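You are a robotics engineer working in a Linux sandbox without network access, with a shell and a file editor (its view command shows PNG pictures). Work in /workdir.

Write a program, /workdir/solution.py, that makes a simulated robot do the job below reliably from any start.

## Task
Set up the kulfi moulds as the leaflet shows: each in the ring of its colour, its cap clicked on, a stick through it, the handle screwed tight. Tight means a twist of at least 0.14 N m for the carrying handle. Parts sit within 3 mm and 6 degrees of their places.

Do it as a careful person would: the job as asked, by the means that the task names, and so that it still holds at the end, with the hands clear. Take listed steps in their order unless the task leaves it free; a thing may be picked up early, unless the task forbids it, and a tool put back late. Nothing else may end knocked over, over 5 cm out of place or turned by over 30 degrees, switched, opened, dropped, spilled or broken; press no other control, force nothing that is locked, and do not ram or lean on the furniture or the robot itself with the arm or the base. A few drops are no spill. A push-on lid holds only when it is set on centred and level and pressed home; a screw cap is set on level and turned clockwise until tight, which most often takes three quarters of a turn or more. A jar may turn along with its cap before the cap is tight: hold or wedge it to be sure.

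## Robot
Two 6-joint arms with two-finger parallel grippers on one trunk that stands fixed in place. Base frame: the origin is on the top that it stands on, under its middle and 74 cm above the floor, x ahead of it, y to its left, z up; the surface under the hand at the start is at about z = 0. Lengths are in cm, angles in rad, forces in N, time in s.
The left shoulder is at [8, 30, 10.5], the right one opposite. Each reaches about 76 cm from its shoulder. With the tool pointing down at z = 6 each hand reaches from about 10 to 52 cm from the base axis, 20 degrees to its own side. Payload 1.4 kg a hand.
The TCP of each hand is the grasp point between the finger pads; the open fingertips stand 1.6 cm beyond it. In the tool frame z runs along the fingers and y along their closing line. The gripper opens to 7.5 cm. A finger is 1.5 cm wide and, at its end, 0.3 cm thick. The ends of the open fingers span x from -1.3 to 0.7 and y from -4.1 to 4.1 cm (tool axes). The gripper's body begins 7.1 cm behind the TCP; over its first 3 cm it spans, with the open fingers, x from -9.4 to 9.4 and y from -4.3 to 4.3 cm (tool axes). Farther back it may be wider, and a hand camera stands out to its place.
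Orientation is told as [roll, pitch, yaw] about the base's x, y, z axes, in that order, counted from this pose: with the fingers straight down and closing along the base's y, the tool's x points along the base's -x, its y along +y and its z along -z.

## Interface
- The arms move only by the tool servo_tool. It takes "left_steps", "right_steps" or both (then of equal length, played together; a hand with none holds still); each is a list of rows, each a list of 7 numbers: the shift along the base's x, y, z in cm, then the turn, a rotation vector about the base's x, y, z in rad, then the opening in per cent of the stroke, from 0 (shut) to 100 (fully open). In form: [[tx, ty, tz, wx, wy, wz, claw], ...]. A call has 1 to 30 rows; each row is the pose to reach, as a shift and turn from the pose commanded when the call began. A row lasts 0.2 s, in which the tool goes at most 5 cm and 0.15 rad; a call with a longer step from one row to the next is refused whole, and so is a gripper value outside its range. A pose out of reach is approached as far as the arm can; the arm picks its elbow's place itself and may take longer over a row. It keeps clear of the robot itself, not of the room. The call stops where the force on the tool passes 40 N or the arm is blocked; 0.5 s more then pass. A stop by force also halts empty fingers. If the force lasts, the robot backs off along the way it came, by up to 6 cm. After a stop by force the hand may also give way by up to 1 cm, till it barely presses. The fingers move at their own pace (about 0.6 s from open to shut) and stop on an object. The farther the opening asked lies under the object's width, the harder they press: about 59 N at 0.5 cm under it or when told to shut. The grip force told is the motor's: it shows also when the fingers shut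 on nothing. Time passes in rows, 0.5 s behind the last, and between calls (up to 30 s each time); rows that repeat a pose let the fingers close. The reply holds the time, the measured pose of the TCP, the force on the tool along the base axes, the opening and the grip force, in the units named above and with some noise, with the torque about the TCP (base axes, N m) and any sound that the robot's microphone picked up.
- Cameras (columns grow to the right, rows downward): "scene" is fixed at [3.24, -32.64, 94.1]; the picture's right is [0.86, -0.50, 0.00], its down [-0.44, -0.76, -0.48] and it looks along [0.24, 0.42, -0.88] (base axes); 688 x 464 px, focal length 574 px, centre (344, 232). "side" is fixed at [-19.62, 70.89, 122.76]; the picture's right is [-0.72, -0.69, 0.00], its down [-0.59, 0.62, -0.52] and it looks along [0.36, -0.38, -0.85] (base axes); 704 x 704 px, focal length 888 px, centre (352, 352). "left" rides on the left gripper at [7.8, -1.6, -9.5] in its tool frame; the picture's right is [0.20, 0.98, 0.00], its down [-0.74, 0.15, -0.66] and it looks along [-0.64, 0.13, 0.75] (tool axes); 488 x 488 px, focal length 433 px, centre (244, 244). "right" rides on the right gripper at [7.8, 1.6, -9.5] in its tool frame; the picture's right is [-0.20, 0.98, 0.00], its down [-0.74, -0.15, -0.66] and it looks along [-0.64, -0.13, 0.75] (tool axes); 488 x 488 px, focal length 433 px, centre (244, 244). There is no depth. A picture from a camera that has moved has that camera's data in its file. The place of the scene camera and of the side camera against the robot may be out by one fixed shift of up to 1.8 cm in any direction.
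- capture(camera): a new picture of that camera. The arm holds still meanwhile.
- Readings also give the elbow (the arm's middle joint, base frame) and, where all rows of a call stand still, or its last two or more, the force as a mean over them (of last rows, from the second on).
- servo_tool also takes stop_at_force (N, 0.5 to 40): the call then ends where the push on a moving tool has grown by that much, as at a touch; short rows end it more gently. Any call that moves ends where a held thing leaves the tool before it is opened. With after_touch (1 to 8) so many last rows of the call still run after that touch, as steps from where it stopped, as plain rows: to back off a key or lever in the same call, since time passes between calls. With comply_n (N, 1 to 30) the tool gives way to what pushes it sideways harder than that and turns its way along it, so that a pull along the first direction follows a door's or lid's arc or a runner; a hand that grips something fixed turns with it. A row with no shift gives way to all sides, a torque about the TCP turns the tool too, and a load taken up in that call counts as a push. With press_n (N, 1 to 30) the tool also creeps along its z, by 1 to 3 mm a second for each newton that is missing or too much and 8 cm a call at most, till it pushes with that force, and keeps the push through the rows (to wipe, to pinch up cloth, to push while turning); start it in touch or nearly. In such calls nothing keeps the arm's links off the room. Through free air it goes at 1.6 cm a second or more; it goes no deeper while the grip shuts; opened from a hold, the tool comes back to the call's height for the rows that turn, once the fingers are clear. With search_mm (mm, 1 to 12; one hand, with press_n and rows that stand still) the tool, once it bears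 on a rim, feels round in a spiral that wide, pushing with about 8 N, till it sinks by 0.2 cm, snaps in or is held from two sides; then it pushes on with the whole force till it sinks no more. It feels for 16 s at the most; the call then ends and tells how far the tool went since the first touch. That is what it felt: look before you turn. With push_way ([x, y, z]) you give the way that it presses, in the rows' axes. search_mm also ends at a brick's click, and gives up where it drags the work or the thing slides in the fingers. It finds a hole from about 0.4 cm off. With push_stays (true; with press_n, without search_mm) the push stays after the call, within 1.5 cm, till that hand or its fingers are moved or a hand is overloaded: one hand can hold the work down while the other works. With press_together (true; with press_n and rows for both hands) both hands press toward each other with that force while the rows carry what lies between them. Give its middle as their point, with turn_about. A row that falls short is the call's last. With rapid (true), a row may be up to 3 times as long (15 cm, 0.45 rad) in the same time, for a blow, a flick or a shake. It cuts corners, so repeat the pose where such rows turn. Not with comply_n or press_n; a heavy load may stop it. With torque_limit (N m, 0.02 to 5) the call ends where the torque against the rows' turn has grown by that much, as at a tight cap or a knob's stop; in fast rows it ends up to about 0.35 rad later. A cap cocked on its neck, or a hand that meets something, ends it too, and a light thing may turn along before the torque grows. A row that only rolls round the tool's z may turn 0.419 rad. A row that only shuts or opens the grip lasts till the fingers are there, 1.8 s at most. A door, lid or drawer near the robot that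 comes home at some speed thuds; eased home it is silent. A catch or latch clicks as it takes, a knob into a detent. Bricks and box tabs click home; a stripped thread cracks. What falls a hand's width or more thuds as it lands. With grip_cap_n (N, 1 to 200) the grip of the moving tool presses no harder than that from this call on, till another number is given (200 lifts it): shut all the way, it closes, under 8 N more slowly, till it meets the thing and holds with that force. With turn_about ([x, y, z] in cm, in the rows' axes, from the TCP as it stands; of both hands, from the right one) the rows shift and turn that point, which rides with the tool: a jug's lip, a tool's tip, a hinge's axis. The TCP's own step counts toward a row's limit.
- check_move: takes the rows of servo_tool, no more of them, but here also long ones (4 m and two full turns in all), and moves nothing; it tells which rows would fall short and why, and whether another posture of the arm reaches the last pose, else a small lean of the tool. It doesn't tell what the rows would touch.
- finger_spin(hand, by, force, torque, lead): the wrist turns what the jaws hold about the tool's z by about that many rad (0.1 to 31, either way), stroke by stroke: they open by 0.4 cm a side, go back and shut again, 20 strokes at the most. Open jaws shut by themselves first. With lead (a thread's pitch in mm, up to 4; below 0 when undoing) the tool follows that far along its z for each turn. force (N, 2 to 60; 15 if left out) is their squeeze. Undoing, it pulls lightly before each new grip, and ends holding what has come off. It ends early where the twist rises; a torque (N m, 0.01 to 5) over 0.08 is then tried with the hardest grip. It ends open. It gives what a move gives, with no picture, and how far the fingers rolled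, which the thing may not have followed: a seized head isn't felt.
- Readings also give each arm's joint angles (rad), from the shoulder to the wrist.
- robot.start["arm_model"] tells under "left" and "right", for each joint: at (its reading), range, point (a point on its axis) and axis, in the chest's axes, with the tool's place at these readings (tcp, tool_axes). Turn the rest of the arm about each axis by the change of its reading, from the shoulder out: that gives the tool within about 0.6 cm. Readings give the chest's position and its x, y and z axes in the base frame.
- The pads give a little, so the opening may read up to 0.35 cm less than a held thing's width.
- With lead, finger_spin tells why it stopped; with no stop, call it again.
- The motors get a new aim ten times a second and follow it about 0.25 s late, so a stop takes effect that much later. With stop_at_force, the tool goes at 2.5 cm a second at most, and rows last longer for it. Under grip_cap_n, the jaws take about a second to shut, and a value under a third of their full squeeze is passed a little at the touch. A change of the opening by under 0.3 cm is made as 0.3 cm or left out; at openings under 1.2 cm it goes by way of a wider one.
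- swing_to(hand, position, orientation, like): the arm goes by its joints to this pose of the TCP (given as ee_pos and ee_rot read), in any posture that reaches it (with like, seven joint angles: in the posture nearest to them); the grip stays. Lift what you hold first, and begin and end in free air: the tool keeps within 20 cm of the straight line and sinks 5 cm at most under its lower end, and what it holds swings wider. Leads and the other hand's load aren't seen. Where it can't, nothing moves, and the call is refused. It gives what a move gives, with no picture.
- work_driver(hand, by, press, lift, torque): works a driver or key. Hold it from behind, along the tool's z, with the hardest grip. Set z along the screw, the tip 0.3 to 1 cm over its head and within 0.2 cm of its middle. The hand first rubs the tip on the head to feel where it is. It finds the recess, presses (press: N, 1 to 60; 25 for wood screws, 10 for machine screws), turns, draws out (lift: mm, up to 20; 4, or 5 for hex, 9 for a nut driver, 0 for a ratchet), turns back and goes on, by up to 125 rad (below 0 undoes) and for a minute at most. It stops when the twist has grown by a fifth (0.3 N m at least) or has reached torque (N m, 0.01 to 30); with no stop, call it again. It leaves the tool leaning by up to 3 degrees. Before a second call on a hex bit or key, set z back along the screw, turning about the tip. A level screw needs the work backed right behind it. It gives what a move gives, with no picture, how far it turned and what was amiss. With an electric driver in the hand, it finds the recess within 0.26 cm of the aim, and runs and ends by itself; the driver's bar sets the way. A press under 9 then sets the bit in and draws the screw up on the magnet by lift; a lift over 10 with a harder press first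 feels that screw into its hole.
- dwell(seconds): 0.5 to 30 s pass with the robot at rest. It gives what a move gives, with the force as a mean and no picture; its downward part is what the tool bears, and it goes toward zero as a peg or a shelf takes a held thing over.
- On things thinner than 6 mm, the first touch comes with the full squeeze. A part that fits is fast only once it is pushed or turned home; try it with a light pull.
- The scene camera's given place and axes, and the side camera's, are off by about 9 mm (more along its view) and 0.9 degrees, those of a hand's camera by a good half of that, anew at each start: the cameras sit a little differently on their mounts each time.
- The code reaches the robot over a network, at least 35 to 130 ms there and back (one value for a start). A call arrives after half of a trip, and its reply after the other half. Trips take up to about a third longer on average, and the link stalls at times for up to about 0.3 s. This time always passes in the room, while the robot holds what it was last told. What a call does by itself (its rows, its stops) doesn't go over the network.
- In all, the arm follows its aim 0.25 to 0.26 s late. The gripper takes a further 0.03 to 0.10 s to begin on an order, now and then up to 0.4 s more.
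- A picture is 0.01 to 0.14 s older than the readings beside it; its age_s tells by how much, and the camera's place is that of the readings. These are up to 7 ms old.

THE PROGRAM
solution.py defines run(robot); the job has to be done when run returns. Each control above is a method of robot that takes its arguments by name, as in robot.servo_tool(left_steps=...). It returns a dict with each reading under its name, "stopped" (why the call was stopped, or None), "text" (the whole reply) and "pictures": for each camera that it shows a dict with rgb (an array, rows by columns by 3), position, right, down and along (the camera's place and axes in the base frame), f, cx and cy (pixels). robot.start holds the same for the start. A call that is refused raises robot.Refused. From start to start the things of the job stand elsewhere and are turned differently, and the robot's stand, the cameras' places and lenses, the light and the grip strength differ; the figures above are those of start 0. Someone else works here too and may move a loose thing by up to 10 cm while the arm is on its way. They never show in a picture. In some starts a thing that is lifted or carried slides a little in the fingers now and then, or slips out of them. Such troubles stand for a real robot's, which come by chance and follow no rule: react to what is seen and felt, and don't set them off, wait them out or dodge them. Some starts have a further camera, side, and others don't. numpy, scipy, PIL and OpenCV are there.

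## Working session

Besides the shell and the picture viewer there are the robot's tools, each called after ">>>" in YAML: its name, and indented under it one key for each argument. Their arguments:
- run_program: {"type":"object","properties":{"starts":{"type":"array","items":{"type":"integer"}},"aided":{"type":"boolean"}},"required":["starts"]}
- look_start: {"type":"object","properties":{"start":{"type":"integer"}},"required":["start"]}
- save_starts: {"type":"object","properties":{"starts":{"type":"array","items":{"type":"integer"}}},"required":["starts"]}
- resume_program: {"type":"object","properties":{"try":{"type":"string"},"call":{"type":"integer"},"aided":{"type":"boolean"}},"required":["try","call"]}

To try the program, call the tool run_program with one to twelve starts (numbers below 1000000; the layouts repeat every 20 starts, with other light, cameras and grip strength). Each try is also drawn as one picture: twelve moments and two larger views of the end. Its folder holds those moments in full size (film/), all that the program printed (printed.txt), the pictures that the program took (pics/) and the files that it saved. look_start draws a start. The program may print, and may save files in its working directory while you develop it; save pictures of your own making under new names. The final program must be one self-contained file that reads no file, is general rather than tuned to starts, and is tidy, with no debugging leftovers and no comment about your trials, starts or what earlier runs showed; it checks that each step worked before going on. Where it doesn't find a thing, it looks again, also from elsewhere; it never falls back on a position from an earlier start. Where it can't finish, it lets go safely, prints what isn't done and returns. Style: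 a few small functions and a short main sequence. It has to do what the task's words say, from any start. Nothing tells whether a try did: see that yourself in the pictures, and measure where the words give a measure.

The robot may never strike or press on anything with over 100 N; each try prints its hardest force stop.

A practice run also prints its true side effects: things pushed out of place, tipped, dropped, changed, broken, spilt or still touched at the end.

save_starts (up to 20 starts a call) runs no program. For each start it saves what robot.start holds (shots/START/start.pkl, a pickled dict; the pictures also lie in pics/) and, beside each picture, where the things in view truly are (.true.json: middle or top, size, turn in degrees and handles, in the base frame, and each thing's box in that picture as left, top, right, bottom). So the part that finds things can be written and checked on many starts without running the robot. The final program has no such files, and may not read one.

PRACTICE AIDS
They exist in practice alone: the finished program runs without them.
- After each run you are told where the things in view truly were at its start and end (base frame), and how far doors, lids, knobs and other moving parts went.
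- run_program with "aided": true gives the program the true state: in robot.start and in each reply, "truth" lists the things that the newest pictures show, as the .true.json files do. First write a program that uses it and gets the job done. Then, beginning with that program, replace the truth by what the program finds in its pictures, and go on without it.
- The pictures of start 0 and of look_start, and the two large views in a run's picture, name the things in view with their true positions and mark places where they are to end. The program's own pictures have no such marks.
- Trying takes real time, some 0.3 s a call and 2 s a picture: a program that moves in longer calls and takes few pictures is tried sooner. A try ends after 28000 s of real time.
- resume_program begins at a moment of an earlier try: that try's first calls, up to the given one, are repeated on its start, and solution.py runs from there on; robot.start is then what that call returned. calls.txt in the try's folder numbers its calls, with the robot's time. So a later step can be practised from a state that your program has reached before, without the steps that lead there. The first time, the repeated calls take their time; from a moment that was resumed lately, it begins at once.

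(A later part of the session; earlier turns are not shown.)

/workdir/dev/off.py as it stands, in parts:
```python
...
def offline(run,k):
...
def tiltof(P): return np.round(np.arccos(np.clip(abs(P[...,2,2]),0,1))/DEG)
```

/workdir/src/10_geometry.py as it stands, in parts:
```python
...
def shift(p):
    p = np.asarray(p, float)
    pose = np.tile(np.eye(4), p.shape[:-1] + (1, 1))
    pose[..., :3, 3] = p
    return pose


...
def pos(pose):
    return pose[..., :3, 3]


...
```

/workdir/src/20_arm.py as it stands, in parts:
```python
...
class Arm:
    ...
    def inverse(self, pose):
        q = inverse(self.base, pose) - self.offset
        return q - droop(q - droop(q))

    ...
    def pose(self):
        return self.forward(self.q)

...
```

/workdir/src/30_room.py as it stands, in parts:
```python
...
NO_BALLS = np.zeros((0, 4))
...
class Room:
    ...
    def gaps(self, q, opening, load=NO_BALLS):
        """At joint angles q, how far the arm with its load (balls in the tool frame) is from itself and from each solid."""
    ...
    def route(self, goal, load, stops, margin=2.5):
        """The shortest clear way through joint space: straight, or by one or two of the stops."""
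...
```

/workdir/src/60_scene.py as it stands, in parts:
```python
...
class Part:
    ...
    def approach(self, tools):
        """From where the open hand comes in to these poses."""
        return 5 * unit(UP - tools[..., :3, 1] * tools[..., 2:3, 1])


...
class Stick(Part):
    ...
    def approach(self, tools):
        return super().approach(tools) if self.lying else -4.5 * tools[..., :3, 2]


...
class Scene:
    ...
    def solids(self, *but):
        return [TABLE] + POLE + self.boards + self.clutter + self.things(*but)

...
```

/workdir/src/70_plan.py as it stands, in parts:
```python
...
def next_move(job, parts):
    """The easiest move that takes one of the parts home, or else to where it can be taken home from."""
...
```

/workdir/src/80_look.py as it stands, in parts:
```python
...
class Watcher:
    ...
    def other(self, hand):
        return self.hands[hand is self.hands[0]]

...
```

```bash
cd /workdir; cat mk.sh dev/xq.py dev/w2.py dev/w3.py dev/ev.sh dev/off.py dev/vm.py; ls runs/028_start20 runs/028_start31; cat runs/028_start20/printed.txt | tail; for s in 20 24 25 29; do echo == $s; tail -3 runs/028_start$s/calls.txt | cut -c1-250; tail -5 runs/028_start$s/events.txt | cut -c1-200; done
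```

```text
#!/bin/bash
cd /workdir; cat src/[1-8]*.py dev/xq.py "$@" > solution.py


# ---------------------------------------------------------------- development harness
import pickle,time,os,traceback,io,sys,types
np.set_printoptions(precision=2,suppress=True,linewidth=200)
PICS=[];CALLS=[];MARKS=[];VIEWS={};TRUTH={};EVENTS=[]
def ev(*a):
    t=' '.join(str(x) for x in a);EVENTS.append(f"c{len(CALLS)+C0[0]} p{len(PICS)-1} t{NOW[0]:.0f} {t}")
NOW=[0];C0=[0];T0=[0];FAILS=[0];BUDGET=[2400,6]
class Proxy:
    def __init__(s,r): s._r=r;s.start=r.start;s.Refused=r.Refused;s.last=r.start;s.truth(r.start)
    def truth(s,o):
        for t in o.get('truth') or []:
            if 'stick' not in t['name']: TRUTH[t['name']]=dict(t,at=len(PICS))
        if o.get('truth'): TRUTH['sticks']=[t for t in o['truth'] if 'stick' in t['name']]
    def __getattr__(s,n):
        if n.startswith('__'): raise AttributeError(n)
        def f(**k):
            if NOW[0]-T0[0]>BUDGET[0] or FAILS[0]>BUDGET[1]: raise RuntimeError('dev budget')
            o=getattr(s._r,n)(**k);CALLS.append((n,k,{a:b for a,b in o.items() if a!='pictures'}));NOW[0]=o.get('time_s',NOW[0])
            if n=='capture':
                p=o['pictures'][k['camera']];p['n']=len(PICS);s.truth(o)
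                PICS.append(dict(cam=k['camera'],pic={a:b for a,b in p.items() if a!='rgb'},read={a:b for a,b in s.last.items() if a not in('pictures','truth','text','arm_model')},truth=o.get('truth'),call=len(CALLS)+C0[0]))
            else:
                s.last=o
                extra=[l for l in o['text'].split('\n') if l and not l.startswith(('left_','right_','chest','time_s','left joints','right joints'))]
                if extra or o['stopped']: ev('##',o['stopped'],extra)
            return o
        return f
def keepview(v):
    n=v.picture.get('n')
    return None if n is None else dict(n=n,pose=v.pose.copy(),grey=v.grey,free=np.packbits(v.free>.5))
_fit=Fit.__init__
def _logfit(s,shape,guess,views,*a,**k):
    _fit(s,shape,guess,views,*a,**k)
    if len(views)==1 and views[0].image.shape[2]==3 and 'n' in views[0].picture:
        v=views[0];name=[n for n,x in globals().items() if x is shape]
        MARKS.append(dict(view=keepview(v),shape=name[0] if name else '?',guess=guess,pose=s.pose,support=s.support,seen=s.seen,uv=v.pixels(apply(s.pose,shape.outline(pos(inv(s.pose)@v.pose))[0])).astype(np.float32)))
Fit.__init__=_logfit
def dumpstate(job):
    sc=job.scene;so=lambda L:[(x.pose,x.half,x.radius,x.least) for x in L]
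    return dict(stand=sc.stand,boards=so(sc.boards),fixtures=so(sc.fixtures),clutter=so(sc.clutter),spots=sc.spots,parts=[dict(vars(p)) for p in sc.parts],corr=dict(job.corrections),
        hands=[dict(base=h.base,offset=h.offset,q=h.q,aim=h.aim,opening=h.opening,width=h.width,held=h.held,part=None if h.part is None else sc.parts.index(h.part),mount=h.camera.mount,told=h.camera.told,grey=h.camera.grey,lookouts=h.lookouts if not STATES else None) for h in job.hands],time=NOW[0],call=len(CALLS)+C0[0],npic=len(PICS))
STATES=[]
def checkpoint(job): STATES.append(dumpstate(job))
def save(): pickle.dump(STATES,open('states.pkl','wb'));pickle.dump(dict(pics=PICS,calls=CALLS,marks=MARKS,states=STATES,views=VIEWS),open('log.pkl','wb'));open('events.txt','w').write('\n'.join(EVENTS)+'\n')
def truename(p): return p.shade+{'Mould':' kulfi mould','Cap':' mould cap'}.get(type(p).__name__,'?')
def err(p):
    t=TRUTH.get(truename(p))
    if p.pose is None: return 'NONE'
    return '' if not t else f"e{(p.middle-t['centre']).round(2)} {np.arccos(min(1,p.pose[2,2]))/DEG:.0f}/{t['tilt']:.0f}"
def run(robot):
    robot=Proxy(robot);T0[0]=robot.start['time_s'];t0=time.process_time()
    try: work(robot)
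    except Exception: ev(traceback.format_exc());print(traceback.format_exc()[-(500 if 'dev budget' not in traceback.format_exc() else 30):])
    finally: ev('cpu',round(time.process_time()-t0));save()
_map=Scene.map_fixtures
def _m(s,o): VIEWS['survey']=[keepview(v) for v in o.views];_map(s,o)
Scene.map_fixtures=_m
_search=Scene.search
def _s(s,p,o,*a):
    f=_search(s,p,o,*a);ev('search',p,len(o.views),f and round(f.merit,2),f and err(placed(p,f.pose)));return f
Scene.search=_s
_cal=HandCamera.calibrate
def _c(s,*a):
    r=_cal(s,*a);ev('cal',s.arm.side,pos(r[0]),r[1].round(1),TRUTH.get('kulfi stand',{}).get('centre'));return r
HandCamera.calibrate=_c
def shapename(shape):
    for n,x in list(globals().items()):
        if x is shape: return n
        if isinstance(x,type) and getattr(x,'top',None) is shape: return n+'.top'
    return '?'
def mark(kind,shape,shade,guess,v,slack,f):
    MARKS.append(dict(kind=kind,view=keepview(v),shape=shapename(shape),shade=shade,guess=guess,slack=slack,pose=f.pose,support=f.support,seen=f.seen,merit=getattr(f,'filled',0),uv=v.pixels(apply(f.pose,shape.outline(pos(inv(f.pose)@v.pose))[0])).astype(np.float32)))
    ev(kind,shapename(shape),shade,f'f{getattr(f,"filled",0):.2f} s{f.support:.2f} n{f.seen}',f.x[:3],(f.x[3:6]/DEG).round(1))
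Fit.__init__=_fit
_lc=look_closely
def look_closely(shape,shade,guess,views,slack):
    f=_lc(shape,shade,guess,views,slack)
    for view in views: mark('fit',shape,shade,guess,view,slack,f)
    return f
_fs=Scene.fit_stand
def _f(s,view,guess,*a):
    f=_fs(s,view,guess,*a);seated=[p for p in s.moulds+s.caps+s.sticks if p.done]
    shape=Group([RING]*6+[PLATE]+[p.top for p in seated],[*RING_PLACES,(0,0,0)]+[RING_PLACES[p.ring]+p.rest*UP for p in seated])
    mark('fit',shape,'stand',guess,view,a,f);return f
Scene.fit_stand=_f
def wrap(cls,name,after=None):
    f=getattr(cls,name)
    def g(s,*a,**k):
        r=f(s,*a,**k);ev('.'+name,*(after(s,r,*a) if after else ()));return r
    setattr(cls,name,g)
def tiltof(P): return round(np.arccos(min(1,abs(P[2,2])))/DEG)
wrap(Job,'take',lambda s,r,m,*a:(m.part,m.hand.side,'cost',round(m.cost,1),'tilt',tiltof(m.hand.pose),'w',m.hand.width,'held',pos(inv(m.hand.held))))
wrap(Job,'spot',lambda s,r,h,p,*a:(p,err(p)))
wrap(Job,'find_seat',lambda s,r,h,*a:(h.q,'tilt',tiltof(h.pose)))
wrap(Job,'let_go')
wrap(Job,'watch',lambda s,r,h,p,*a:(pos(s.other(h).pose@s.other(h).camera.mount)-p,))
wrap(Job,'straighten',lambda s,r,p:(p,))
wrap(Arm,'settle',lambda s,r,g,p=(0,0,0):(difference(g@shift(p),s.pose@shift(p))*[1,1,1,57,57,57],s.force))
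def findstate(robot):
    import glob
    best=(9,);qs=[Arm(robot,side).q for side in('left','right')]
    for f in sorted(glob.glob('/workdir/runs/*/states.pkl'))[::-1][:40]:
        S=pickle.load(open(f,'rb'))
        for st in S:
            e=abs(st['time']-robot.start['time_s'])*.05+max(abs(q-d['q']).max() for q,d in zip(qs,st['hands']))
            if e<best[0]-1e-6: best=(e,S,st,f)
    ev('state',best[0],best[3],best[2]['time'],robot.start['time_s'])
    if best[0]>.15: raise RuntimeError('no state')
    return best[1:3]
def restore(robot):
    S,st=findstate(robot);C0[0]=st['call'];NOW[0]=st['time']
    job=Job.__new__(Job);job.robot=robot;sc=job.scene=Scene();job.corrections=st['corr']
    sc.stand,sc.spots=st['stand'],st['spots']
    for n in('boards','fixtures','clutter'): setattr(sc,n,[Solid(*x) for x in st[n]])
    for p,d in zip(sc.parts,st['parts']): vars(p).update(d)
    job.hands=[]
    for side,d,d0 in zip(('left','right'),st['hands'],S[0]['hands']):
        h=Hand.__new__(Hand);Arm.__init__(h,robot,side);c=h.camera=HandCamera.__new__(HandCamera);c.arm=h;c.mount,c.told,c.grey=d['mount'],d['told'],d['grey']
        h.base,h.offset,h.aim,h.opening,h.held,h.lookouts=d['base'],d['offset'],d['aim'],d['opening'],d['held'],d0['lookouts']
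        h.part=None if d['part'] is None else sc.parts[d['part']];h.parking=np.array([1.4 if side=='left' else -1.4,-.4,1.3,1.1,0,0]);job.hands.append(h)
    return job
def report(job):
    st=TRUTH.get('kulfi stand');out=[]
    print(len(PICS),'pics',len(CALLS),'calls',round(NOW[0]),'s; not done:',[str(p) for p in job.scene.parts if not p.done])

_nm=next_move
def next_move(job,parts):
    t=time.process_time();move=_nm(job,parts);ev('MOVE',len(STATES)-1,'call',STATES[-1]['call'],move.part,move.hand.side,round(move.cost,1),move.goal is not None and pos(move.goal),round(time.process_time()-t,1));return move
_fi=Failed.__init__
def _fail(s,*a): FAILS[0]+=1;ev('FAILED',*a);_fi(s,*a)
Failed.__init__=_fail
def work(robot):
    if robot.start['time_s']>1: job=restore(robot)
    else: job=Job(robot)
    sc=job.scene
    try:
        if sc.spots is None: job.get_ready()
        if not any(p.done for p in sc.caps):
            job.install(sc.moulds);job.lay_out_handle()
        if not any(p.done for p in sc.sticks): job.install(sc.caps)
        job.install(sc.sticks);job.install([sc.handle])
    except Failed as e: print('Stopped:',e)
    finally: checkpoint(job);job.finish();print(len(PICS),'pics',len(CALLS),'calls')
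#!/bin/bash
# ev.sh run [grep-v pattern]
grep -a -v -E "${2:-settle|let_go}" /workdir/runs/$1/events.txt | grep -a -E '^c[0-9]' | cut -d' ' -f2,4- | sed 's/\[ */[/g; s/  */ /g' | cut -c1-${3:-130}
exec(open('/workdir/dev/l2.py').read())
def ev(*a): pass
def checkpoint(j): pass
def offline(run,k):
    S=pickle.load(open(f'/workdir/runs/{run}/states.pkl','rb'));st=S[k]
    job=Job.__new__(Job);sc=job.scene=Scene();job.corrections=st['corr']
    sc.stand,sc.spots=st['stand'],st['spots']
    for n in('boards','fixtures','clutter'): setattr(sc,n,[Solid(*x) for x in st[n]])
    for p,d in zip(sc.parts,st['parts']): vars(p).update(d)
    job.hands=[]
    for side,d,d0 in zip(('left','right'),st['hands'],S[0]['hands']):
        h=Hand.__new__(Hand);h.side=side;h.nominal=BASES[side];c=h.camera=HandCamera.__new__(HandCamera);c.arm=h;c.mount,c.told,c.grey=d['mount'],d['told'],d['grey']
        h.q,h.width,h.base,h.offset,h.aim,h.opening,h.held,h.lookouts=d['q'],d['width'],d['base'],d['offset'],d['aim'],d['opening'],d['held'],d0['lookouts']
        h.part=None if d['part'] is None else sc.parts[d['part']];h.parking=np.array([1.4 if side=='left' else -1.4,-.4,1.3,1.1,0,0]);job.hands.append(h)
    return job
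def tiltof(P): return np.round(np.arccos(np.clip(abs(P[...,2,2]),0,1))/DEG)
# usage: vm.py run pic [pic...]  -> v/m.png
exec(open('/workdir/dev/l2.py').read())
def marked(r,n,lg,k=1.0,mask=False):
    im=np.array(Image.open(picfile(r,lg,n)).convert('RGB'));im=cv2.resize(im,None,fx=k,fy=k,interpolation=cv2.INTER_CUBIC);t=f'{r} p{n}'
    for m,col in zip([m for m in lg['marks'] if m['view'] and m['view']['n']==n],[(255,0,0),(0,255,255),(255,255,0),(255,0,255)]*3):
        for p in (m['uv']+.5)*k-.5:
            if abs(p).max()<5000: cv2.circle(im,tuple(np.round(p).astype(int).tolist()),1,col,-1)
        t+=f"\n{m['shape']} m{m['merit']:.2f} s{m['support']:.2f}"
        last=m
    if mask and '\n' in t:
        f=np.unpackbits(last['view']['free'])[:488*488].reshape(488,488);f=cv2.resize(f,None,fx=k,fy=k,interpolation=cv2.INTER_NEAREST)
        for c in cv2.findContours(f,cv2.RETR_LIST,cv2.CHAIN_APPROX_SIMPLE)[0]: cv2.polylines(im,[c],True,(0,255,0),1)
    return label(Image.fromarray(im),t)
if __name__=='__main__':
    ims=[];k=float(sys.argv[1]);cols=int(sys.argv[2])
    for a in sys.argv[3:]:
        if 'start' in a: r=a;lg=L(r)
        else: ims.append(marked(r,int(a.rstrip('m')),lg,k,a.endswith('m')))
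    w,h=max(i.size[0] for i in ims),max(i.size[1] for i in ims);out=Image.new('RGB',(w*cols,h*((len(ims)-1)//cols+1)))
    for i,im in enumerate(ims): out.paste(im,(i%cols*w,i//cols*h))
    out.save('/workdir/v/m.png')
runs/028_start20:
calls.txt
film
film.png
pics
printed.txt
solution.py

runs/028_start31:
calls.txt
events.txt
film
film.png
log.pkl
pics
printed.txt
solution.py
states.pkl
== 20
75 210.7 s servo_tool
76 210.9 s capture
77 211.3 s capture
== 24
46 122.8 s capture
47 126.3 s servo_tool
48 126.5 s capture
== 25
62 184.1 s servo_tool
63 184.5 s capture
64 184.8 s capture
== 29
77 199.0 s capture
78 205.9 s servo_tool
79 213.0 s servo_tooltail: cannot open 'runs/028_start20/events.txt' for reading: No such file or directory
tail: cannot open 'runs/028_start24/events.txt' for reading: No such file or directory
tail: cannot open 'runs/028_start25/events.txt' for reading: No such file or directory
tail: cannot open 'runs/028_start29/events.txt' for reading: No such file or directory
```

View /workdir/runs/028_start31/film.png

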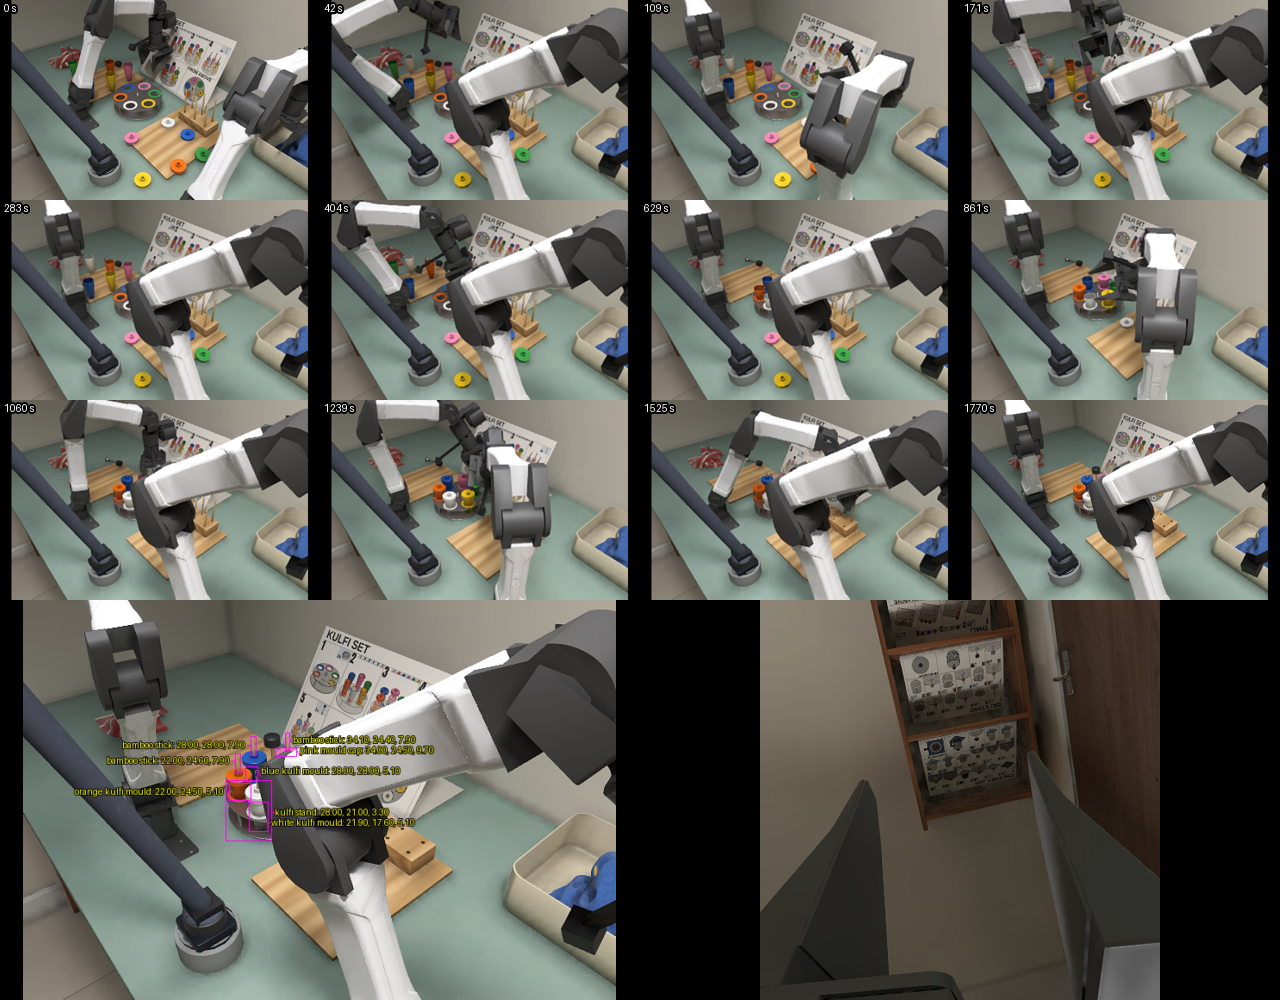

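```bash
cd /workdir; cat dev/l2.py | head -30; cat > dev/t_route.py <<'E'
exec(open('/workdir/dev/off.py').read())
for run,k in [('028_start22',6),('028_start26',8),('028_start27',7)]:
    job=offline(run,k);sc=job.scene
    left=[p for p in sc.moulds if not p.done]
    m=next_move(job,left);h=m.hand;part=m.part
    print(run,part,h.side,m.cost,pos(part.pose),part.pose[:3,2],'q',h.q,job.other(h).q)
    room=job.room(h,None,now=True)
    goal=h.inverse(shift(part.approach(m.tool))@m.tool)
    g=room.gaps(np.array([h.q,goal]),7.5)
    print('goal',goal,'tilt',tiltof(m.tool),pos(m.tool))
    for gg in g:
        o=np.argsort(gg)[:4];print([(i,round(float(gg[i]),2),'self' if i==0 else (pos(room.solids[i-1].pose).round(1),room.solids[i-1].half)) for i in o])
    try: print(room.route(goal,NO_BALLS,h.lookouts))
    except Failed as e: print(e)
E
python3 dev/t_route.py
```

```text
exec(open('/workdir/dev/lib.py').read())
import os
def L(r): return pickle.load(open(f'/workdir/runs/{r}/log.pkl','rb'))
def getview(r,kv,lg=None):
    lg=lg or L(r);p=lg['pics'][kv['n']]
    pic=dict(p['pic']);pic['rgb']=np.array(Image.open(picfile(r,lg,kv['n'])).convert('RGB'))
    v=View(pic,kv['pose'],kv['grey']);v.free=np.unpackbits(kv['free'])[:v.free.size].reshape(v.free.shape).astype(np.float32);v.cam=p['cam'];v.n=kv['n'];return v
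def picfile(r,lg,n):
    f=[x for x in sorted(glob.glob(f'/workdir/runs/{r}/pics/*.png'),key=lambda x:int(x.split('/')[-1].split('_')[0])) if not x.split('/')[-1].startswith('000_')]
    return f[n if lg['pics'][0]['call']<10 else n-len(lg['pics'])]
def fakejob(st,lg0=None):
    pass
028_start22 green mould left 10.27261276852135 [32.57 46.4   1.12] [0.   0.99 0.12] q [-0.41  0.05  1.75  1.16  0.12 -0.56] [-1.4  -0.41  1.3   1.1  -0.01  0.01]
goal [ 0.93  0.54  1.41  1.31 -0.28 -0.57] tilt 16.0 [32.56 53.4   2.21]
[(np.int64(21), 2.09, (array([33. , 17.9,  8.9]), array([0.  , 0.  , 0.56], dtype=float32))), (np.int64(20), 3.01, (array([33. , 17.9,  6.5]), array([0.  , 0.  , 1.92], dtype=float32))), (np.int64(18), 3.12, (array([39.1, 14.4,  8.9]), array([0.  , 0.  , 0.56], dtype=float32))), (np.int64(17), 3.89, (array([39.1, 14.4,  6.5]), array([0.  , 0.  , 1.92], dtype=float32)))]
[(np.int64(8), 0.4, (array([26.5, 63.2,  0. ]), array([ 6.25,  9.  , 11.  ], dtype=float32))), (np.int64(33), 2.95, (array([32.6, 54.6,  2.1]), array([0.  , 0.  , 0.56], dtype=float32))), (np.int64(32), 2.95, (array([32.6, 52.1,  1.8]), array([0.  , 0.  , 1.92], dtype=float32))), (np.int64(7), 4.34, (array([26.5, 63.2,  0. ]), array([5.25, 8.  , 2.5 ], dtype=float32)))]
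no clear way for the arm
028_start26 white mould left 11.639513703769083 [27.46 48.13  1.12] [-0.35  0.92  0.16] q [ 1.39 -0.41  1.3   1.1   0.02  0.  ] [-1.39 -0.42  1.31  1.11 -0.01  0.  ]
goal [0.75 0.1  1.93 1.13 0.06 1.96] tilt 2.0 [24.83 54.94  2.49]
[(np.int64(0), 10.88, 'self'), (np.int64(4), 14.72, (array([-6. ,  0. , 26.5]), array([ 0.  ,  0.  , 19.45], dtype=float32))), (np.int64(1), 21.05, (array([ 30. ,   0. , -10.5]), array([200., 200.,  10.], dtype=float32))), (np.int64(3), 21.77, (array([0. , 0. , 8.5]), array([0. , 0. , 3.5], dtype=float32)))]
[(np.int64(8), 0.4, (array([26.8, 62.8,  0. ]), array([ 6.5 ,  8.75, 11.  ], dtype=float32))), (np.int64(27), 2.89, (array([24.5, 55.7,  2.4]), array([0.  , 0.  , 0.56], dtype=float32))), (np.int64(26), 2.97, (array([25.4, 53.4,  2. ]), array([0.  , 0.  , 1.92], dtype=float32))), (np.int64(7), 3.4, (array([26.8, 62.8,  0. ]), array([5.5 , 7.75, 2.5 ], dtype=float32)))]
no clear way for the arm
028_start27 green mould left 8.80449009915107 [16.34 52.87  1.12] [-0.21  0.97  0.13] q [-0.45  0.24  1.52  1.31  0.31 -1.26] [-1.4  -0.4   1.29  1.11  0.   -0.01]
goal [ 1.47  0.55  1.46  1.43 -0.22 -0.18] tilt 22.0 [14.83 59.72  2.34]
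[(np.int64(30), 2.09, (array([36.9, 16.6,  8.9]), array([0.  , 0.  , 0.56], dtype=float32))), (np.int64(29), 3.03, (array([36.9, 16.6,  6.5]), array([0.  , 0.  , 1.92], dtype=float32))), (np.int64(27), 4.43, (array([34.2, 10.1,  8.9]), array([0.  , 0.  , 0.56], dtype=float32))), (np.int64(26), 4.98, (array([34.2, 10.1,  6.5]), array([0.  , 0.  , 1.92], dtype=float32)))]
[(np.int64(8), 0.4, (array([21.8, 68.2,  0. ]), array([ 6.  ,  8.75, 11.  ], dtype=float32))), (np.int64(32), 2.96, (array([15.1, 58.4,  1.9]), array([0.  , 0.  , 1.92], dtype=float32))), (np.int64(33), 2.96, (array([14.6, 60.8,  2.2]), array([0.  , 0.  , 0.56], dtype=float32))), (np.int64(7), 4.65, (array([21.8, 68.2,  0. ]), array([5.  , 7.75, 2.5 ], dtype=float32)))]
no clear way for the arm
```

```bash
cd /workdir; dev/ev.sh 028_start27 "settle|let_go|^c[0-9]+ p[0-9]+ t[0-9]+ (cal|press|miss|ready|dipped)" 150 | sed -n '1,200p' | grep -v "fit ? stand" | head -110
```

```text
p25 search pink mould 23 0.68 e[-0.01 0.13 -0.01] 0/0
p25 search blue mould 23 0.69 e[0.54 0.45 -0.04] 0/0
p25 search orange mould 23 0.79 e[0.38 0.44 -0.39] 87/83
p25 search yellow mould 23 0.72 e[-0.01 0.01 -0.01] 0/0
p25 search green mould 23 0.74 e[0.23 0.33 -0.09] 82/83
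p25 search pink cap 23 0.76 e[-0.39 0.27 0.02] 13/13
p25 search blue cap 23 0.8 
p25 search orange cap 23 0.76 
p25 search yellow cap 23 0.72 e[-0.34 0.21 -0.09] 14/15
p25 search green cap 23 0.75 e[-0.3 -0. 0.09] 18/19
p25 search white mould 23 0.48 e[0.16 1.19 -0.36] 20/0
p25 search white cap 23 0.68 
p25 search handle 23 0.26 
p27 search white mould 25 0.5 e[0.11 1.56 -0.37] 20/0
p27 search handle 25 0.26 
p29 search white mould 27 0.51 e[0.13 1.65 -0.39] 21/0
p29 search handle 27 0.28 
p31 search handle 29 0.28 
p33 MOVE 0 call 79 blue mould left 0.6 False 0.1
p34 fit MOULD blue f0.99 s0.84 n93 [-0.52 -0.41 0.11] [0.8 -0.3 -0. ]
p34 .spot blue mould e[-0. -0.02 0.07] 1/0
p35 fit MOULD blue f0.95 s0.75 n114 [0.03 -0.07 0.04] [-0.3 0.1 -0. ]
p35 .spot blue mould e[0.03 -0.07 0.11] 0/0
p35 .take blue mould left cost 0.6 tilt 24 w 4.19 held [-0.16 0. 7.42]
p36 fit MOULD blue f0.99 s0.63 n88 [-0.01 0.23 0.22] [-0.8 0.6 0.4]
p36 .find_seat [-1.05 -0.25 1.91 1.37 0.46 -1.35] tilt 25
p37 fit MOULD blue f0.99 s0.60 n87 [-0.01 -0.05 -0.09] [-0.1 -0.1 0.1]
p37 enter [0.07 -0.04 3.79] [0.2 -1.6 1.4]
p37 MOVE 1 call 108 pink mould left 1.1 False 0.1
p38 fit MOULD pink f0.95 s0.95 n114 [-0.21 -0.07 -0. ] [0.3 -0. -0. ]
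p38 .spot pink mould e[-0.22 0.03 -0.01] 0/0
p39 fit MOULD pink f0.92 s0.84 n130 [-0. -0.02 -0.01] [0.2 0. -0. ]
p39 .spot pink mould e[-0.22 -0. -0.02] 0/0
p39 .take pink mould left cost 1.1 tilt 14 w 4.15 held [-0.2 0. 7.4]
p40 fit MOULD pink f0.99 s0.74 n86 [-0.12 0.04 0.15] [-0.1 0. 0. ]
p40 .find_seat [-0.52 -0.28 1.95 1.33 0.25 -1. ] tilt 15
p41 fit MOULD pink f0.99 s0.75 n86 [0.02 0.01 -0.02] [-0. -0. 0.]
p41 enter [-0.08 -0.14 3.79] [1.6 -2.2 0.7]
p41 MOVE 2 call 138 white mould left 1.0 False 0.1
p42 fit MOULD white f0.97 s0.37 n87 [-0.86 -0.94 0.05] [-3.9 4. 4.2]
p42 search white mould 1 0.15 e[-0.04 11.53 -3.43] 80/0
p42 FAILED the white mould isn't where it was
p52 search white mould 10 0.42 e[-16.4 3.83 -0.9 ] 1/0
p53 search white mould 11 0.42 e[-0.15 1.82 -0.45] 23/0
p55 search white mould 13 0.52 e[0.17 2.03 -0.52] 25/0
p55 MOVE 3 call 140 yellow mould left 2.0 False 0.1
p56 fit MOULD yellow f0.95 s0.73 n47 [-0.26 0.08 -0.05] [0.3 0.4 0. ]
p56 .spot yellow mould e[-0.24 0.07 -0.05] 1/0
p57 fit MOULD yellow f0.00 s0.58 n30 [-0.05 0.01 -0.01] [0.4 -0.2 -0.2]
p57 search yellow mould 1 0.29 e[6.74 4.69 -2.68] 82/0
p57 FAILED the yellow mould isn't where it was
p67 search yellow mould 10 0.72 e[-0.39 0.04 -0. ] 0/0
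p67 MOVE 4 call 177 white mould left 3.0 False 0.1
p68 fit MOULD white f0.93 s0.26 n81 [-0.99 -0.58 0.54] [4. 0.9 1.5]
p68 search white mould 1 0.1 e[-1.38 1.05 -0.61] 28/0
p68 FAILED the white mould isn't where it was
p78 search white mould 10 0.5 e[-0.07 2.24 -0.52] 25/0
p80 search white mould 12 0.51 e[0.1 1.3 -0.3] 17/0
p80 MOVE 5 call 205 white mould left 3.1 False 0.1
p81 fit MOULD white f0.64 s0.34 n130 [-0.12 -0.78 0.42] [-5.2 0.3 -0. ]
p81 search white mould 1 0.5 e[-0.05 0.24 -0.01] 1/0
p81 fit MOULD white f0.76 s0.74 n129 [-0.01 0.01 -0.03] [0.1 0.2 0. ]
p81 .spot white mould e[-0.05 0.24 -0.04] 1/0
p82 fit MOULD white f0.84 s0.75 n119 [-0.04 0. 0.15] [-0.1 -0.5 -0.1]
p82 .spot white mould e[-0.13 0.25 0.11] 0/0
p83 fit MOULD white f0.79 s0.70 n127 [0.07 -0. -0.1 ] [0. 0.1 0. ]
p83 .spot white mould e[-0.04 0.25 0.01] 0/0
p83 .take white mould left cost 3.1 tilt 15 w 4.15 held [-0.15 0. 7.35]
p84 fit MOULD white f0.98 s0.68 n85 [-0.19 -0.01 0.18] [0.5 0.1 -0.1]
p84 .find_seat [-0.64 0.14 1.57 1.16 0.06 -0.08] tilt 15
p85 fit MOULD white f0.98 s0.67 n85 [-0.06 -0.01 -0.05] [0. -0.1 -0. ]
p85 enter [-0.09 0.04 3.56] [2.5 -2.3 0.4]
p85 MOVE 6 call 264 yellow mould left 5.3 False 0.0
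p86 fit MOULD yellow f0.98 s0.94 n73 [0.13 -0. 0.05] [0.2 -0.1 0. ]
p86 .spot yellow mould e[-0.27 0.02 0.05] 0/0
p87 fit MOULD yellow f0.92 s0.84 n72 [0.13 0.14 -0.09] [0.2 -0.3 -0.1]
p87 .spot yellow mould e[-0.16 0.14 -0.04] 1/0
p87 .take yellow mould left cost 5.3 tilt 15 w 4.12 held [-0.16 0. 7.28]
p88 fit MOULD yellow f0.99 s0.76 n84 [0.01 -0.02 0.05] [0.7 0.4 -0.2]
p88 .find_seat [-0.34 0.3 1.37 1.43 0.12 -1.18] tilt 5
p89 fit MOULD yellow f0.98 s0.77 n84 [0.03 -0.03 0.01] [0. 0. -0.]
p89 enter [-0.12 -0.01 3.45] [2.3 -0.8 0.9]
p89 MOVE 7 call 289 green mould left 8.8 False 0.0
p89 FAILED no clear way for the arm
p89 MOVE 8 call 289 green mould left 8.6 [38. 45.67 0.9 ] 0.6
p89 FAILED no clear way for the arm
p89 MOVE 9 call 289 green mould left 11.6 [38. 45.67 0.9 ] 0.6
p89 FAILED no clear way for the arm
p89 MOVE 10 call 289 green mould left 14.8 [36. 33.67 0.9 ] 0.6
p89 FAILED no clear way for the arm
p89 MOVE 11 call 289 green mould left 17.5 [36. 33.67 0.9 ] 0.6
p89 FAILED no clear way for the arm
p89 FAILED not every mould could be put in its place
p89 Traceback (most recent call last):
p89 cpu 94
```

```bash
cd /workdir; python3 dev/vm.py 0.9 3 028_start27 42m 57m 68m 56m 52 78
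```

```text
(no output)
```

View /workdir/v/m.png

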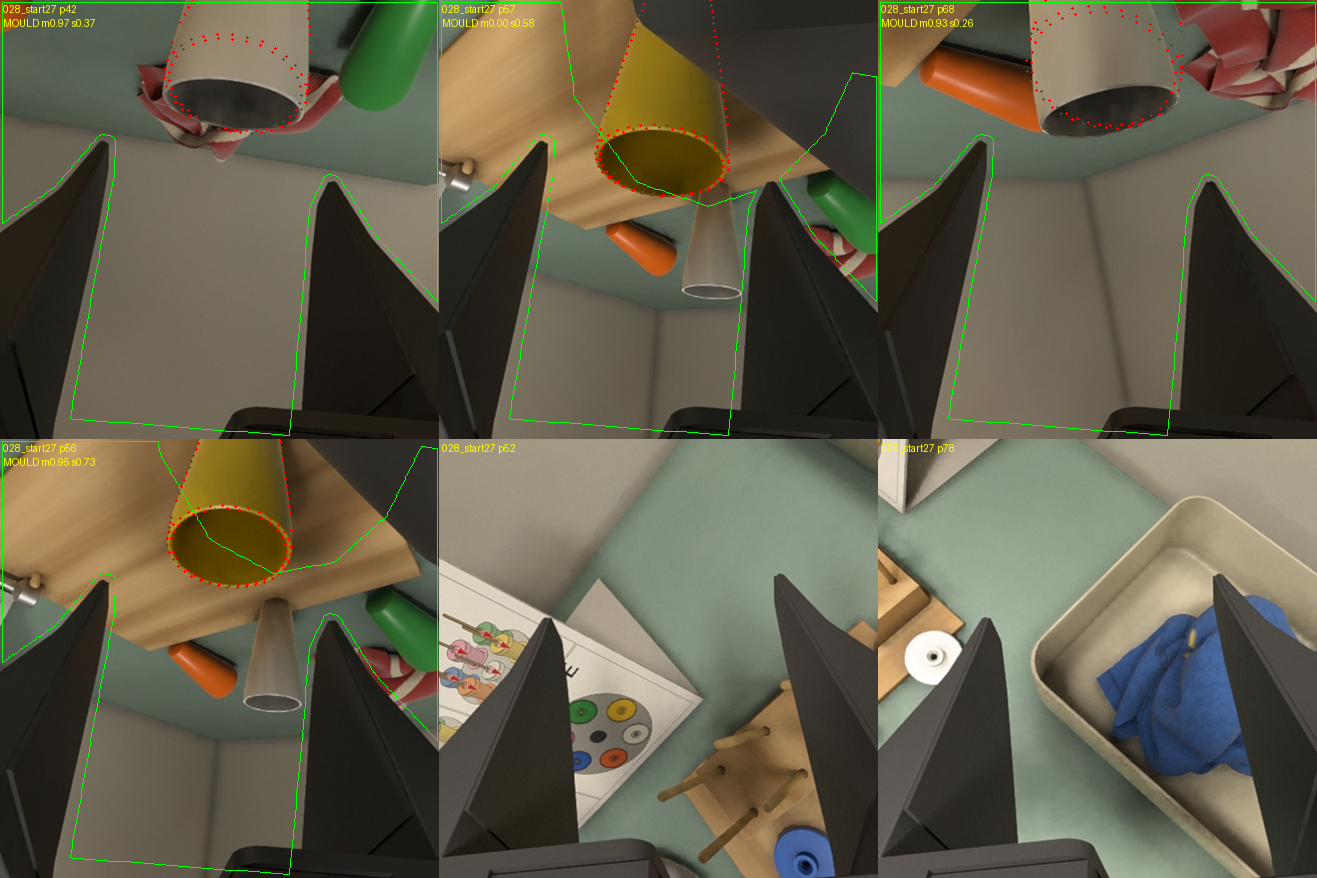

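```bash
cd /workdir; python3 dev/vm.py 0.9 3 028_start27 26 27 28 29 30 31; dev/ev.sh 028_start32 "let_go|fit . stand" 150 | awk '/MOVE 12/,/search/' | head -90
```

```text
p78 MOVE 12 call 426 orange cap left 3.6 False 0.2
p79 fit CAP orange f0.92 s0.86 n122 [-0.12 0.03 0.13] [-0. 0.1 -0. ]
p79 .spot orange cap 
p80 fit CAP orange f0.92 s0.87 n122 [-0.04 -0.09 -0. ] [0.1 -0.2 0.1]
p80 .spot orange cap 
p80 .settle [-0.03 0.15 0.12 1.37 -1.67 -1.09] [0.4 0.4 2. ]
p80 .take orange cap left cost 3.6 tilt 2 w 5.04 held [-0.07 0. 1.57]
p81 fit CAP orange f0.92 s0.72 n105 [0.05 0.02 -0.1 ] [1.1 0.4 0.3]
p81 fit Mould.top orange f0.75 s0.67 n54 [0.44 0.03 -0.68] [0.3 0.1 -0.1]
p81 .find_seat [-0.71 0.34 1.44 1.42 0.21 1.72] tilt 13
p81 .settle [0.04 -0.02 0.14 0.62 -0.03 -0.54] [1.8 -2.4 -0.3]
p82 fit CAP orange f0.95 s0.68 n105 [0.02 -0.04 -0. ] [0.9 -0. 0.2]
p82 fit Mould.top orange f0.88 s0.55 n41 [0.09 0.07 -0.09] [-0.2 0.4 -0.1]
p82 miss [-0.21 -0.03] 1.54 [0.16 0.13]
p82 .settle [-0. -0.02 -0.04 -0.41 0.44 -0.36] [1.1 -1.2 -0.8]
p83 fit CAP orange f0.95 s0.68 n105 [-0.03 0.03 -0.01] [0.1 -0. 0. ]
p83 fit Mould.top orange f0.80 s0.62 n33 [-0.12 -0.15 -0.1 ] [-0.8 0.6 -0. ]
p83 miss [0.03 0.02] 1.76 [1.35 -0.76]
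p83 ready [-0. 0.1 10.94] [-1.2 2.1 6. ]
p83 dipped [0.45 0.63 10.43] [-4.2 0.7 13.2]
p83 enter [0.45 0.63 10.43] [-4.2 0.7 13.2]
p83 .settle [0.01 -0.05 -0.34 0.98 0.17 -0.64] [-0.6 -0.3 -1.6]
p84 fit CAP orange f0.86 s0.74 n100 [-0.22 0. -0.2 ] [1.3 -15.1 0.7]
p84 fit Mould.top orange f0.96 s0.57 n48 [-0.03 -0.17 -0.13] [-1.4 0.4 0.2]
p84 miss [-0.26 -0.12] 2.22 [-7.7 11.94]
p84 .settle [-0.02 -0.06 0.01 0.5 0.54 -0.49] [1.6 -0.9 0.9]
p85 fit CAP orange f0.91 s0.90 n100 [0.01 -0.05 -0.03] [0.5 -0.3 0.3]
p85 fit Mould.top orange f0.00 s0.00 n0 [0. 0. 0.] [0. 0. 0.]
p85 miss [-0.02 0.11] 1.56 [-0.26 0.06]
p85 ready [0.01 -0.01 10.9 ] [-3. 2.7 5. ]
p85 dipped [0.89 0.86 10.56] [-3.4 2.4 9.3]
p85 enter [0.89 0.86 10.56] [-3.4 2.4 9.3]
p85 .settle [-0. -0. -0.34 1.01 0.14 -0.49] [0.7 -0.8 0.4]
p86 fit CAP orange f0.98 s0.48 n96 [-0.35 -0.05 0.04] [-0.4 -7.5 -0.3]
p86 fit CAP orange f0.95 s0.86 n100 [0.11 0.01 0.07] [-0.4 -5.2 -0.7]
p86 fit CAP orange f0.95 s0.86 n100 [-0.08 0.01 -0.12] [-0.5 -17.2 -0.7]
p86 fit CAP orange f0.99 s0.53 n98 [-0.08 0.06 0.58] [-0. -6.2 -0. ]
p86 fit CAP orange f0.95 s0.41 n104 [0.41 0.02 0.33] [-0.8 -3.7 -0.3]
p86 fit CAP orange f0.93 s0.39 n108 [0.1 0.01 0.94] [-0.1 -5.3 -0. ]
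p86 fit Mould.top orange f0.66 s0.58 n27 [-0.1 0.86 0.44] [-0.5 -0.1 0.2]
p86 miss [-0.27 -0.25] 2.01 [-20.07 21.16]
p86 .settle [0.06 0.01 -3.64 -1.92 3.9 1.88] [-1.5 -3.6 10.1]
p87 fit CAP orange f0.94 s0.89 n100 [-0.04 0.03 -0.03] [-0.2 -0.3 -0.3]
p87 fit Mould.top orange f0.00 s0.00 n0 [0. 0. 0.] [0. 0. 0.]
p87 miss [0.04 -0.14] 5.07 [6.57 0.25]
p87 .settle [0.03 0.04 -3.68 -1.64 4.28 1.34] [-1.3 -1.9 6.5]
p88 fit CAP orange f0.95 s0.89 n100 [-0.02 -0.03 0.03] [-0. 0.1 -0. ]
p88 fit Mould.top orange f0.00 s0.00 n0 [0. 0. 0.] [0. 0. 0.]
p88 miss [0.08 -0.07] 5.21 [6.81 -0.18]
p88 .settle [0.06 0.04 -3.54 -1.68 4.34 1.11] [-0.1 -1.2 6.2]
p89 fit CAP orange f0.95 s0.89 n100 [-0.05 -0.17 0.02] [0.3 -0.1 0.4]
p89 fit Mould.top orange f0.00 s0.00 n0 [0. 0. 0.] [0. 0. 0.]
p89 miss [-0.06 0.04] 5.04 [7.03 0.02]
p89 .settle [0.21 -1.23 -1.92 -5.42 -0.2 1.01] [-4.6 2.7 13.8]
p90 fit CAP orange f0.98 s0.89 n101 [0.08 0.18 -0.08] [-0.4 -0.3 -0.7]
p90 fit Mould.top orange f0.00 s0.00 n0 [0. 0. 0.] [0. 0. 0.]
p90 miss [-0.1 1.08] 3.74 [7.75 2.51]
p90 ready [-0.75 0.92 13.56] [-6.8 2.3 14. ]
p90 dipped [-0.67 -0.41 13.86] [-11.9 -3.6 27.9]
p90 enter [-0.67 -0.41 13.86] [-11.9 -3.6 27.9]
p90 .settle [0.11 -1.16 -1.84 -4.63 2.54 -1.07] [-4.2 2.1 12. ]
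p91 fit CAP orange f0.94 s0.89 n101 [-0. -0.01 0.03] [-0. 0.1 -0. ]
p91 fit Mould.top orange f0.00 s0.59 n5 [-0.09 -0.48 0.04] [0.3 -0.1 -0.1]
p91 miss [-0.06 1.18] 3.56 [7.52 -0.54]
p91 .settle [0.08 -1.17 -1.77 -5.38 2.34 -0.65] [-2.9 3.1 12.2]
p92 fit CAP orange f0.93 s0.89 n100 [0. -0.01 -0.01] [-0. -0. -0.]
p92 fit Mould.top orange f0.00 s0.00 n0 [0. 0. 0.] [0. 0. 0.]
p92 miss [-0.06 1.19] 3.5 [8.15 -0.25]
p92 .settle [0.12 -1.26 -1.84 -5.56 2.78 -0.79] [-5.6 3.6 12.1]
p93 fit CAP orange f0.95 s0.90 n100 [-0.01 0.04 0.02] [0. -0. 0.]
p93 fit Mould.top orange f0.00 s0.49 n6 [-0.06 -0.37 0.03] [0.7 -0.1 -0.1]
p93 miss [-0.05 1.24] 3.56 [8.48 -0.63]
p93 .settle [0.08 -1.24 -1.77 -5.58 2.63 -0.79] [-4.2 2.1 12.9]
p94 fit CAP orange f0.93 s0.90 n100 [0. 0. -0.03] [-0. -0. -0.1]
p94 fit Mould.top orange f0.00 s0.00 n0 [0. 0. 0.] [0. 0. 0.]
p94 miss [-0.08 1.23] 3.53 [8.36 -0.55]
p94 .settle [0.05 -1.39 -1.73 -5.69 2.17 -1.1 ] [-4.6 3.1 14.6]
p95 fit CAP orange f0.93 s0.89 n101 [0.01 -0.02 0.03] [0. -0. 0.1]
p95 fit Mould.top orange f0.00 s0.17 n6 [0.04 -0.25 0.02] [0.4 0.1 -0.1]
p95 miss [-0. 1.43] 3.48 [8.52 -0.09]
p95 ready [-0.32 1.17 12.84] [-4.7 4.2 12.6]
p95 dipped [-0.48 0.19 13.55] [-12.4 -0.6 24.6]
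p95 enter [-0.48 0.19 13.55] [-12.4 -0.6 24.6]
p95 FAILED the orange cap doesn't go in
p95 FAILED the orange cap can't be put there as it is held
p95 FAILED the orange cap can't be put there as it is held
p95 FAILED the orange cap can't be put there as it is held
p105 search orange cap 10 0.0 
```

View /workdir/v/m.png

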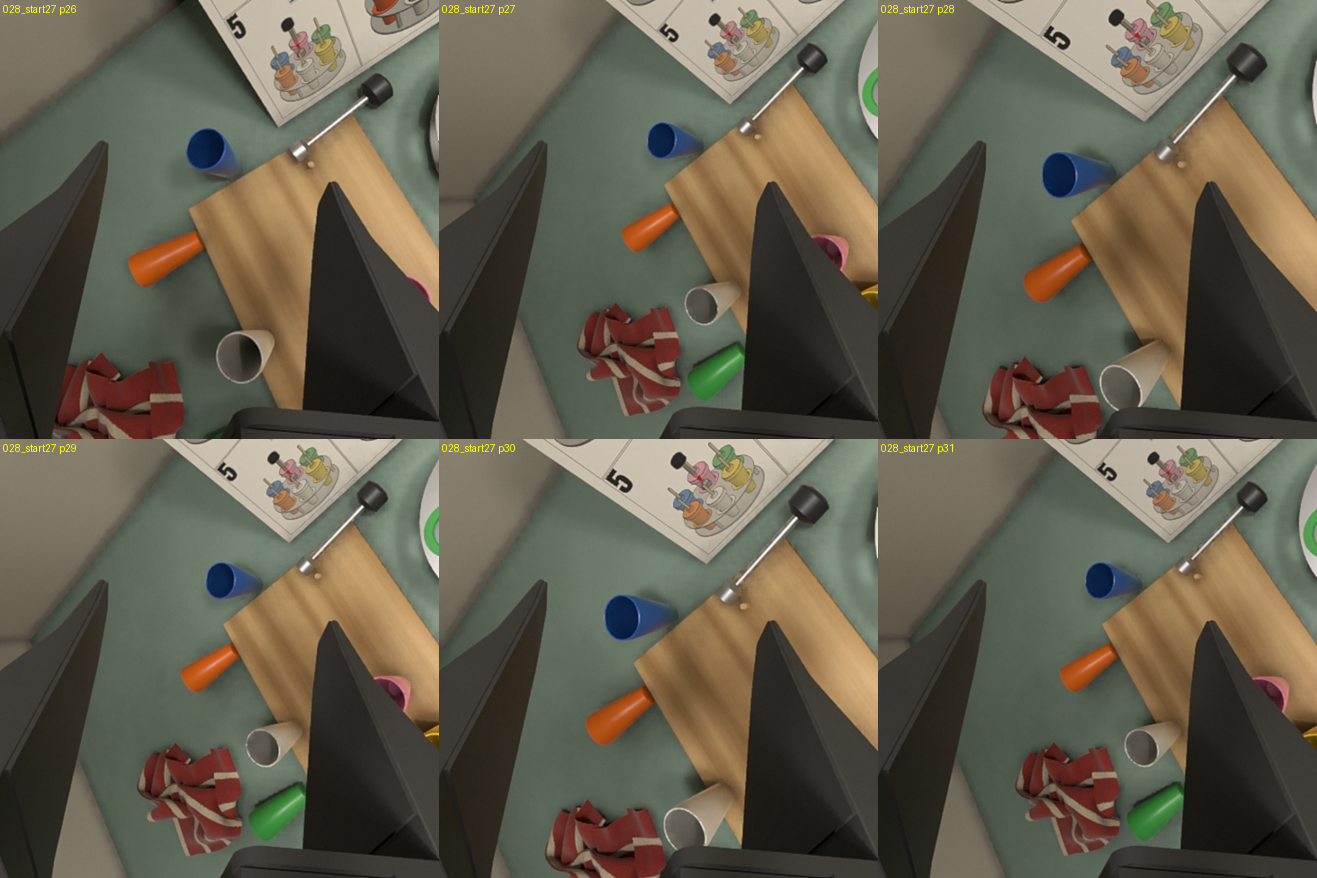

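```bash
cd /workdir; python3 dev/vm.py 1.3 2 028_start32 81m 82m 83m 84m
```

```text
(no output)
```

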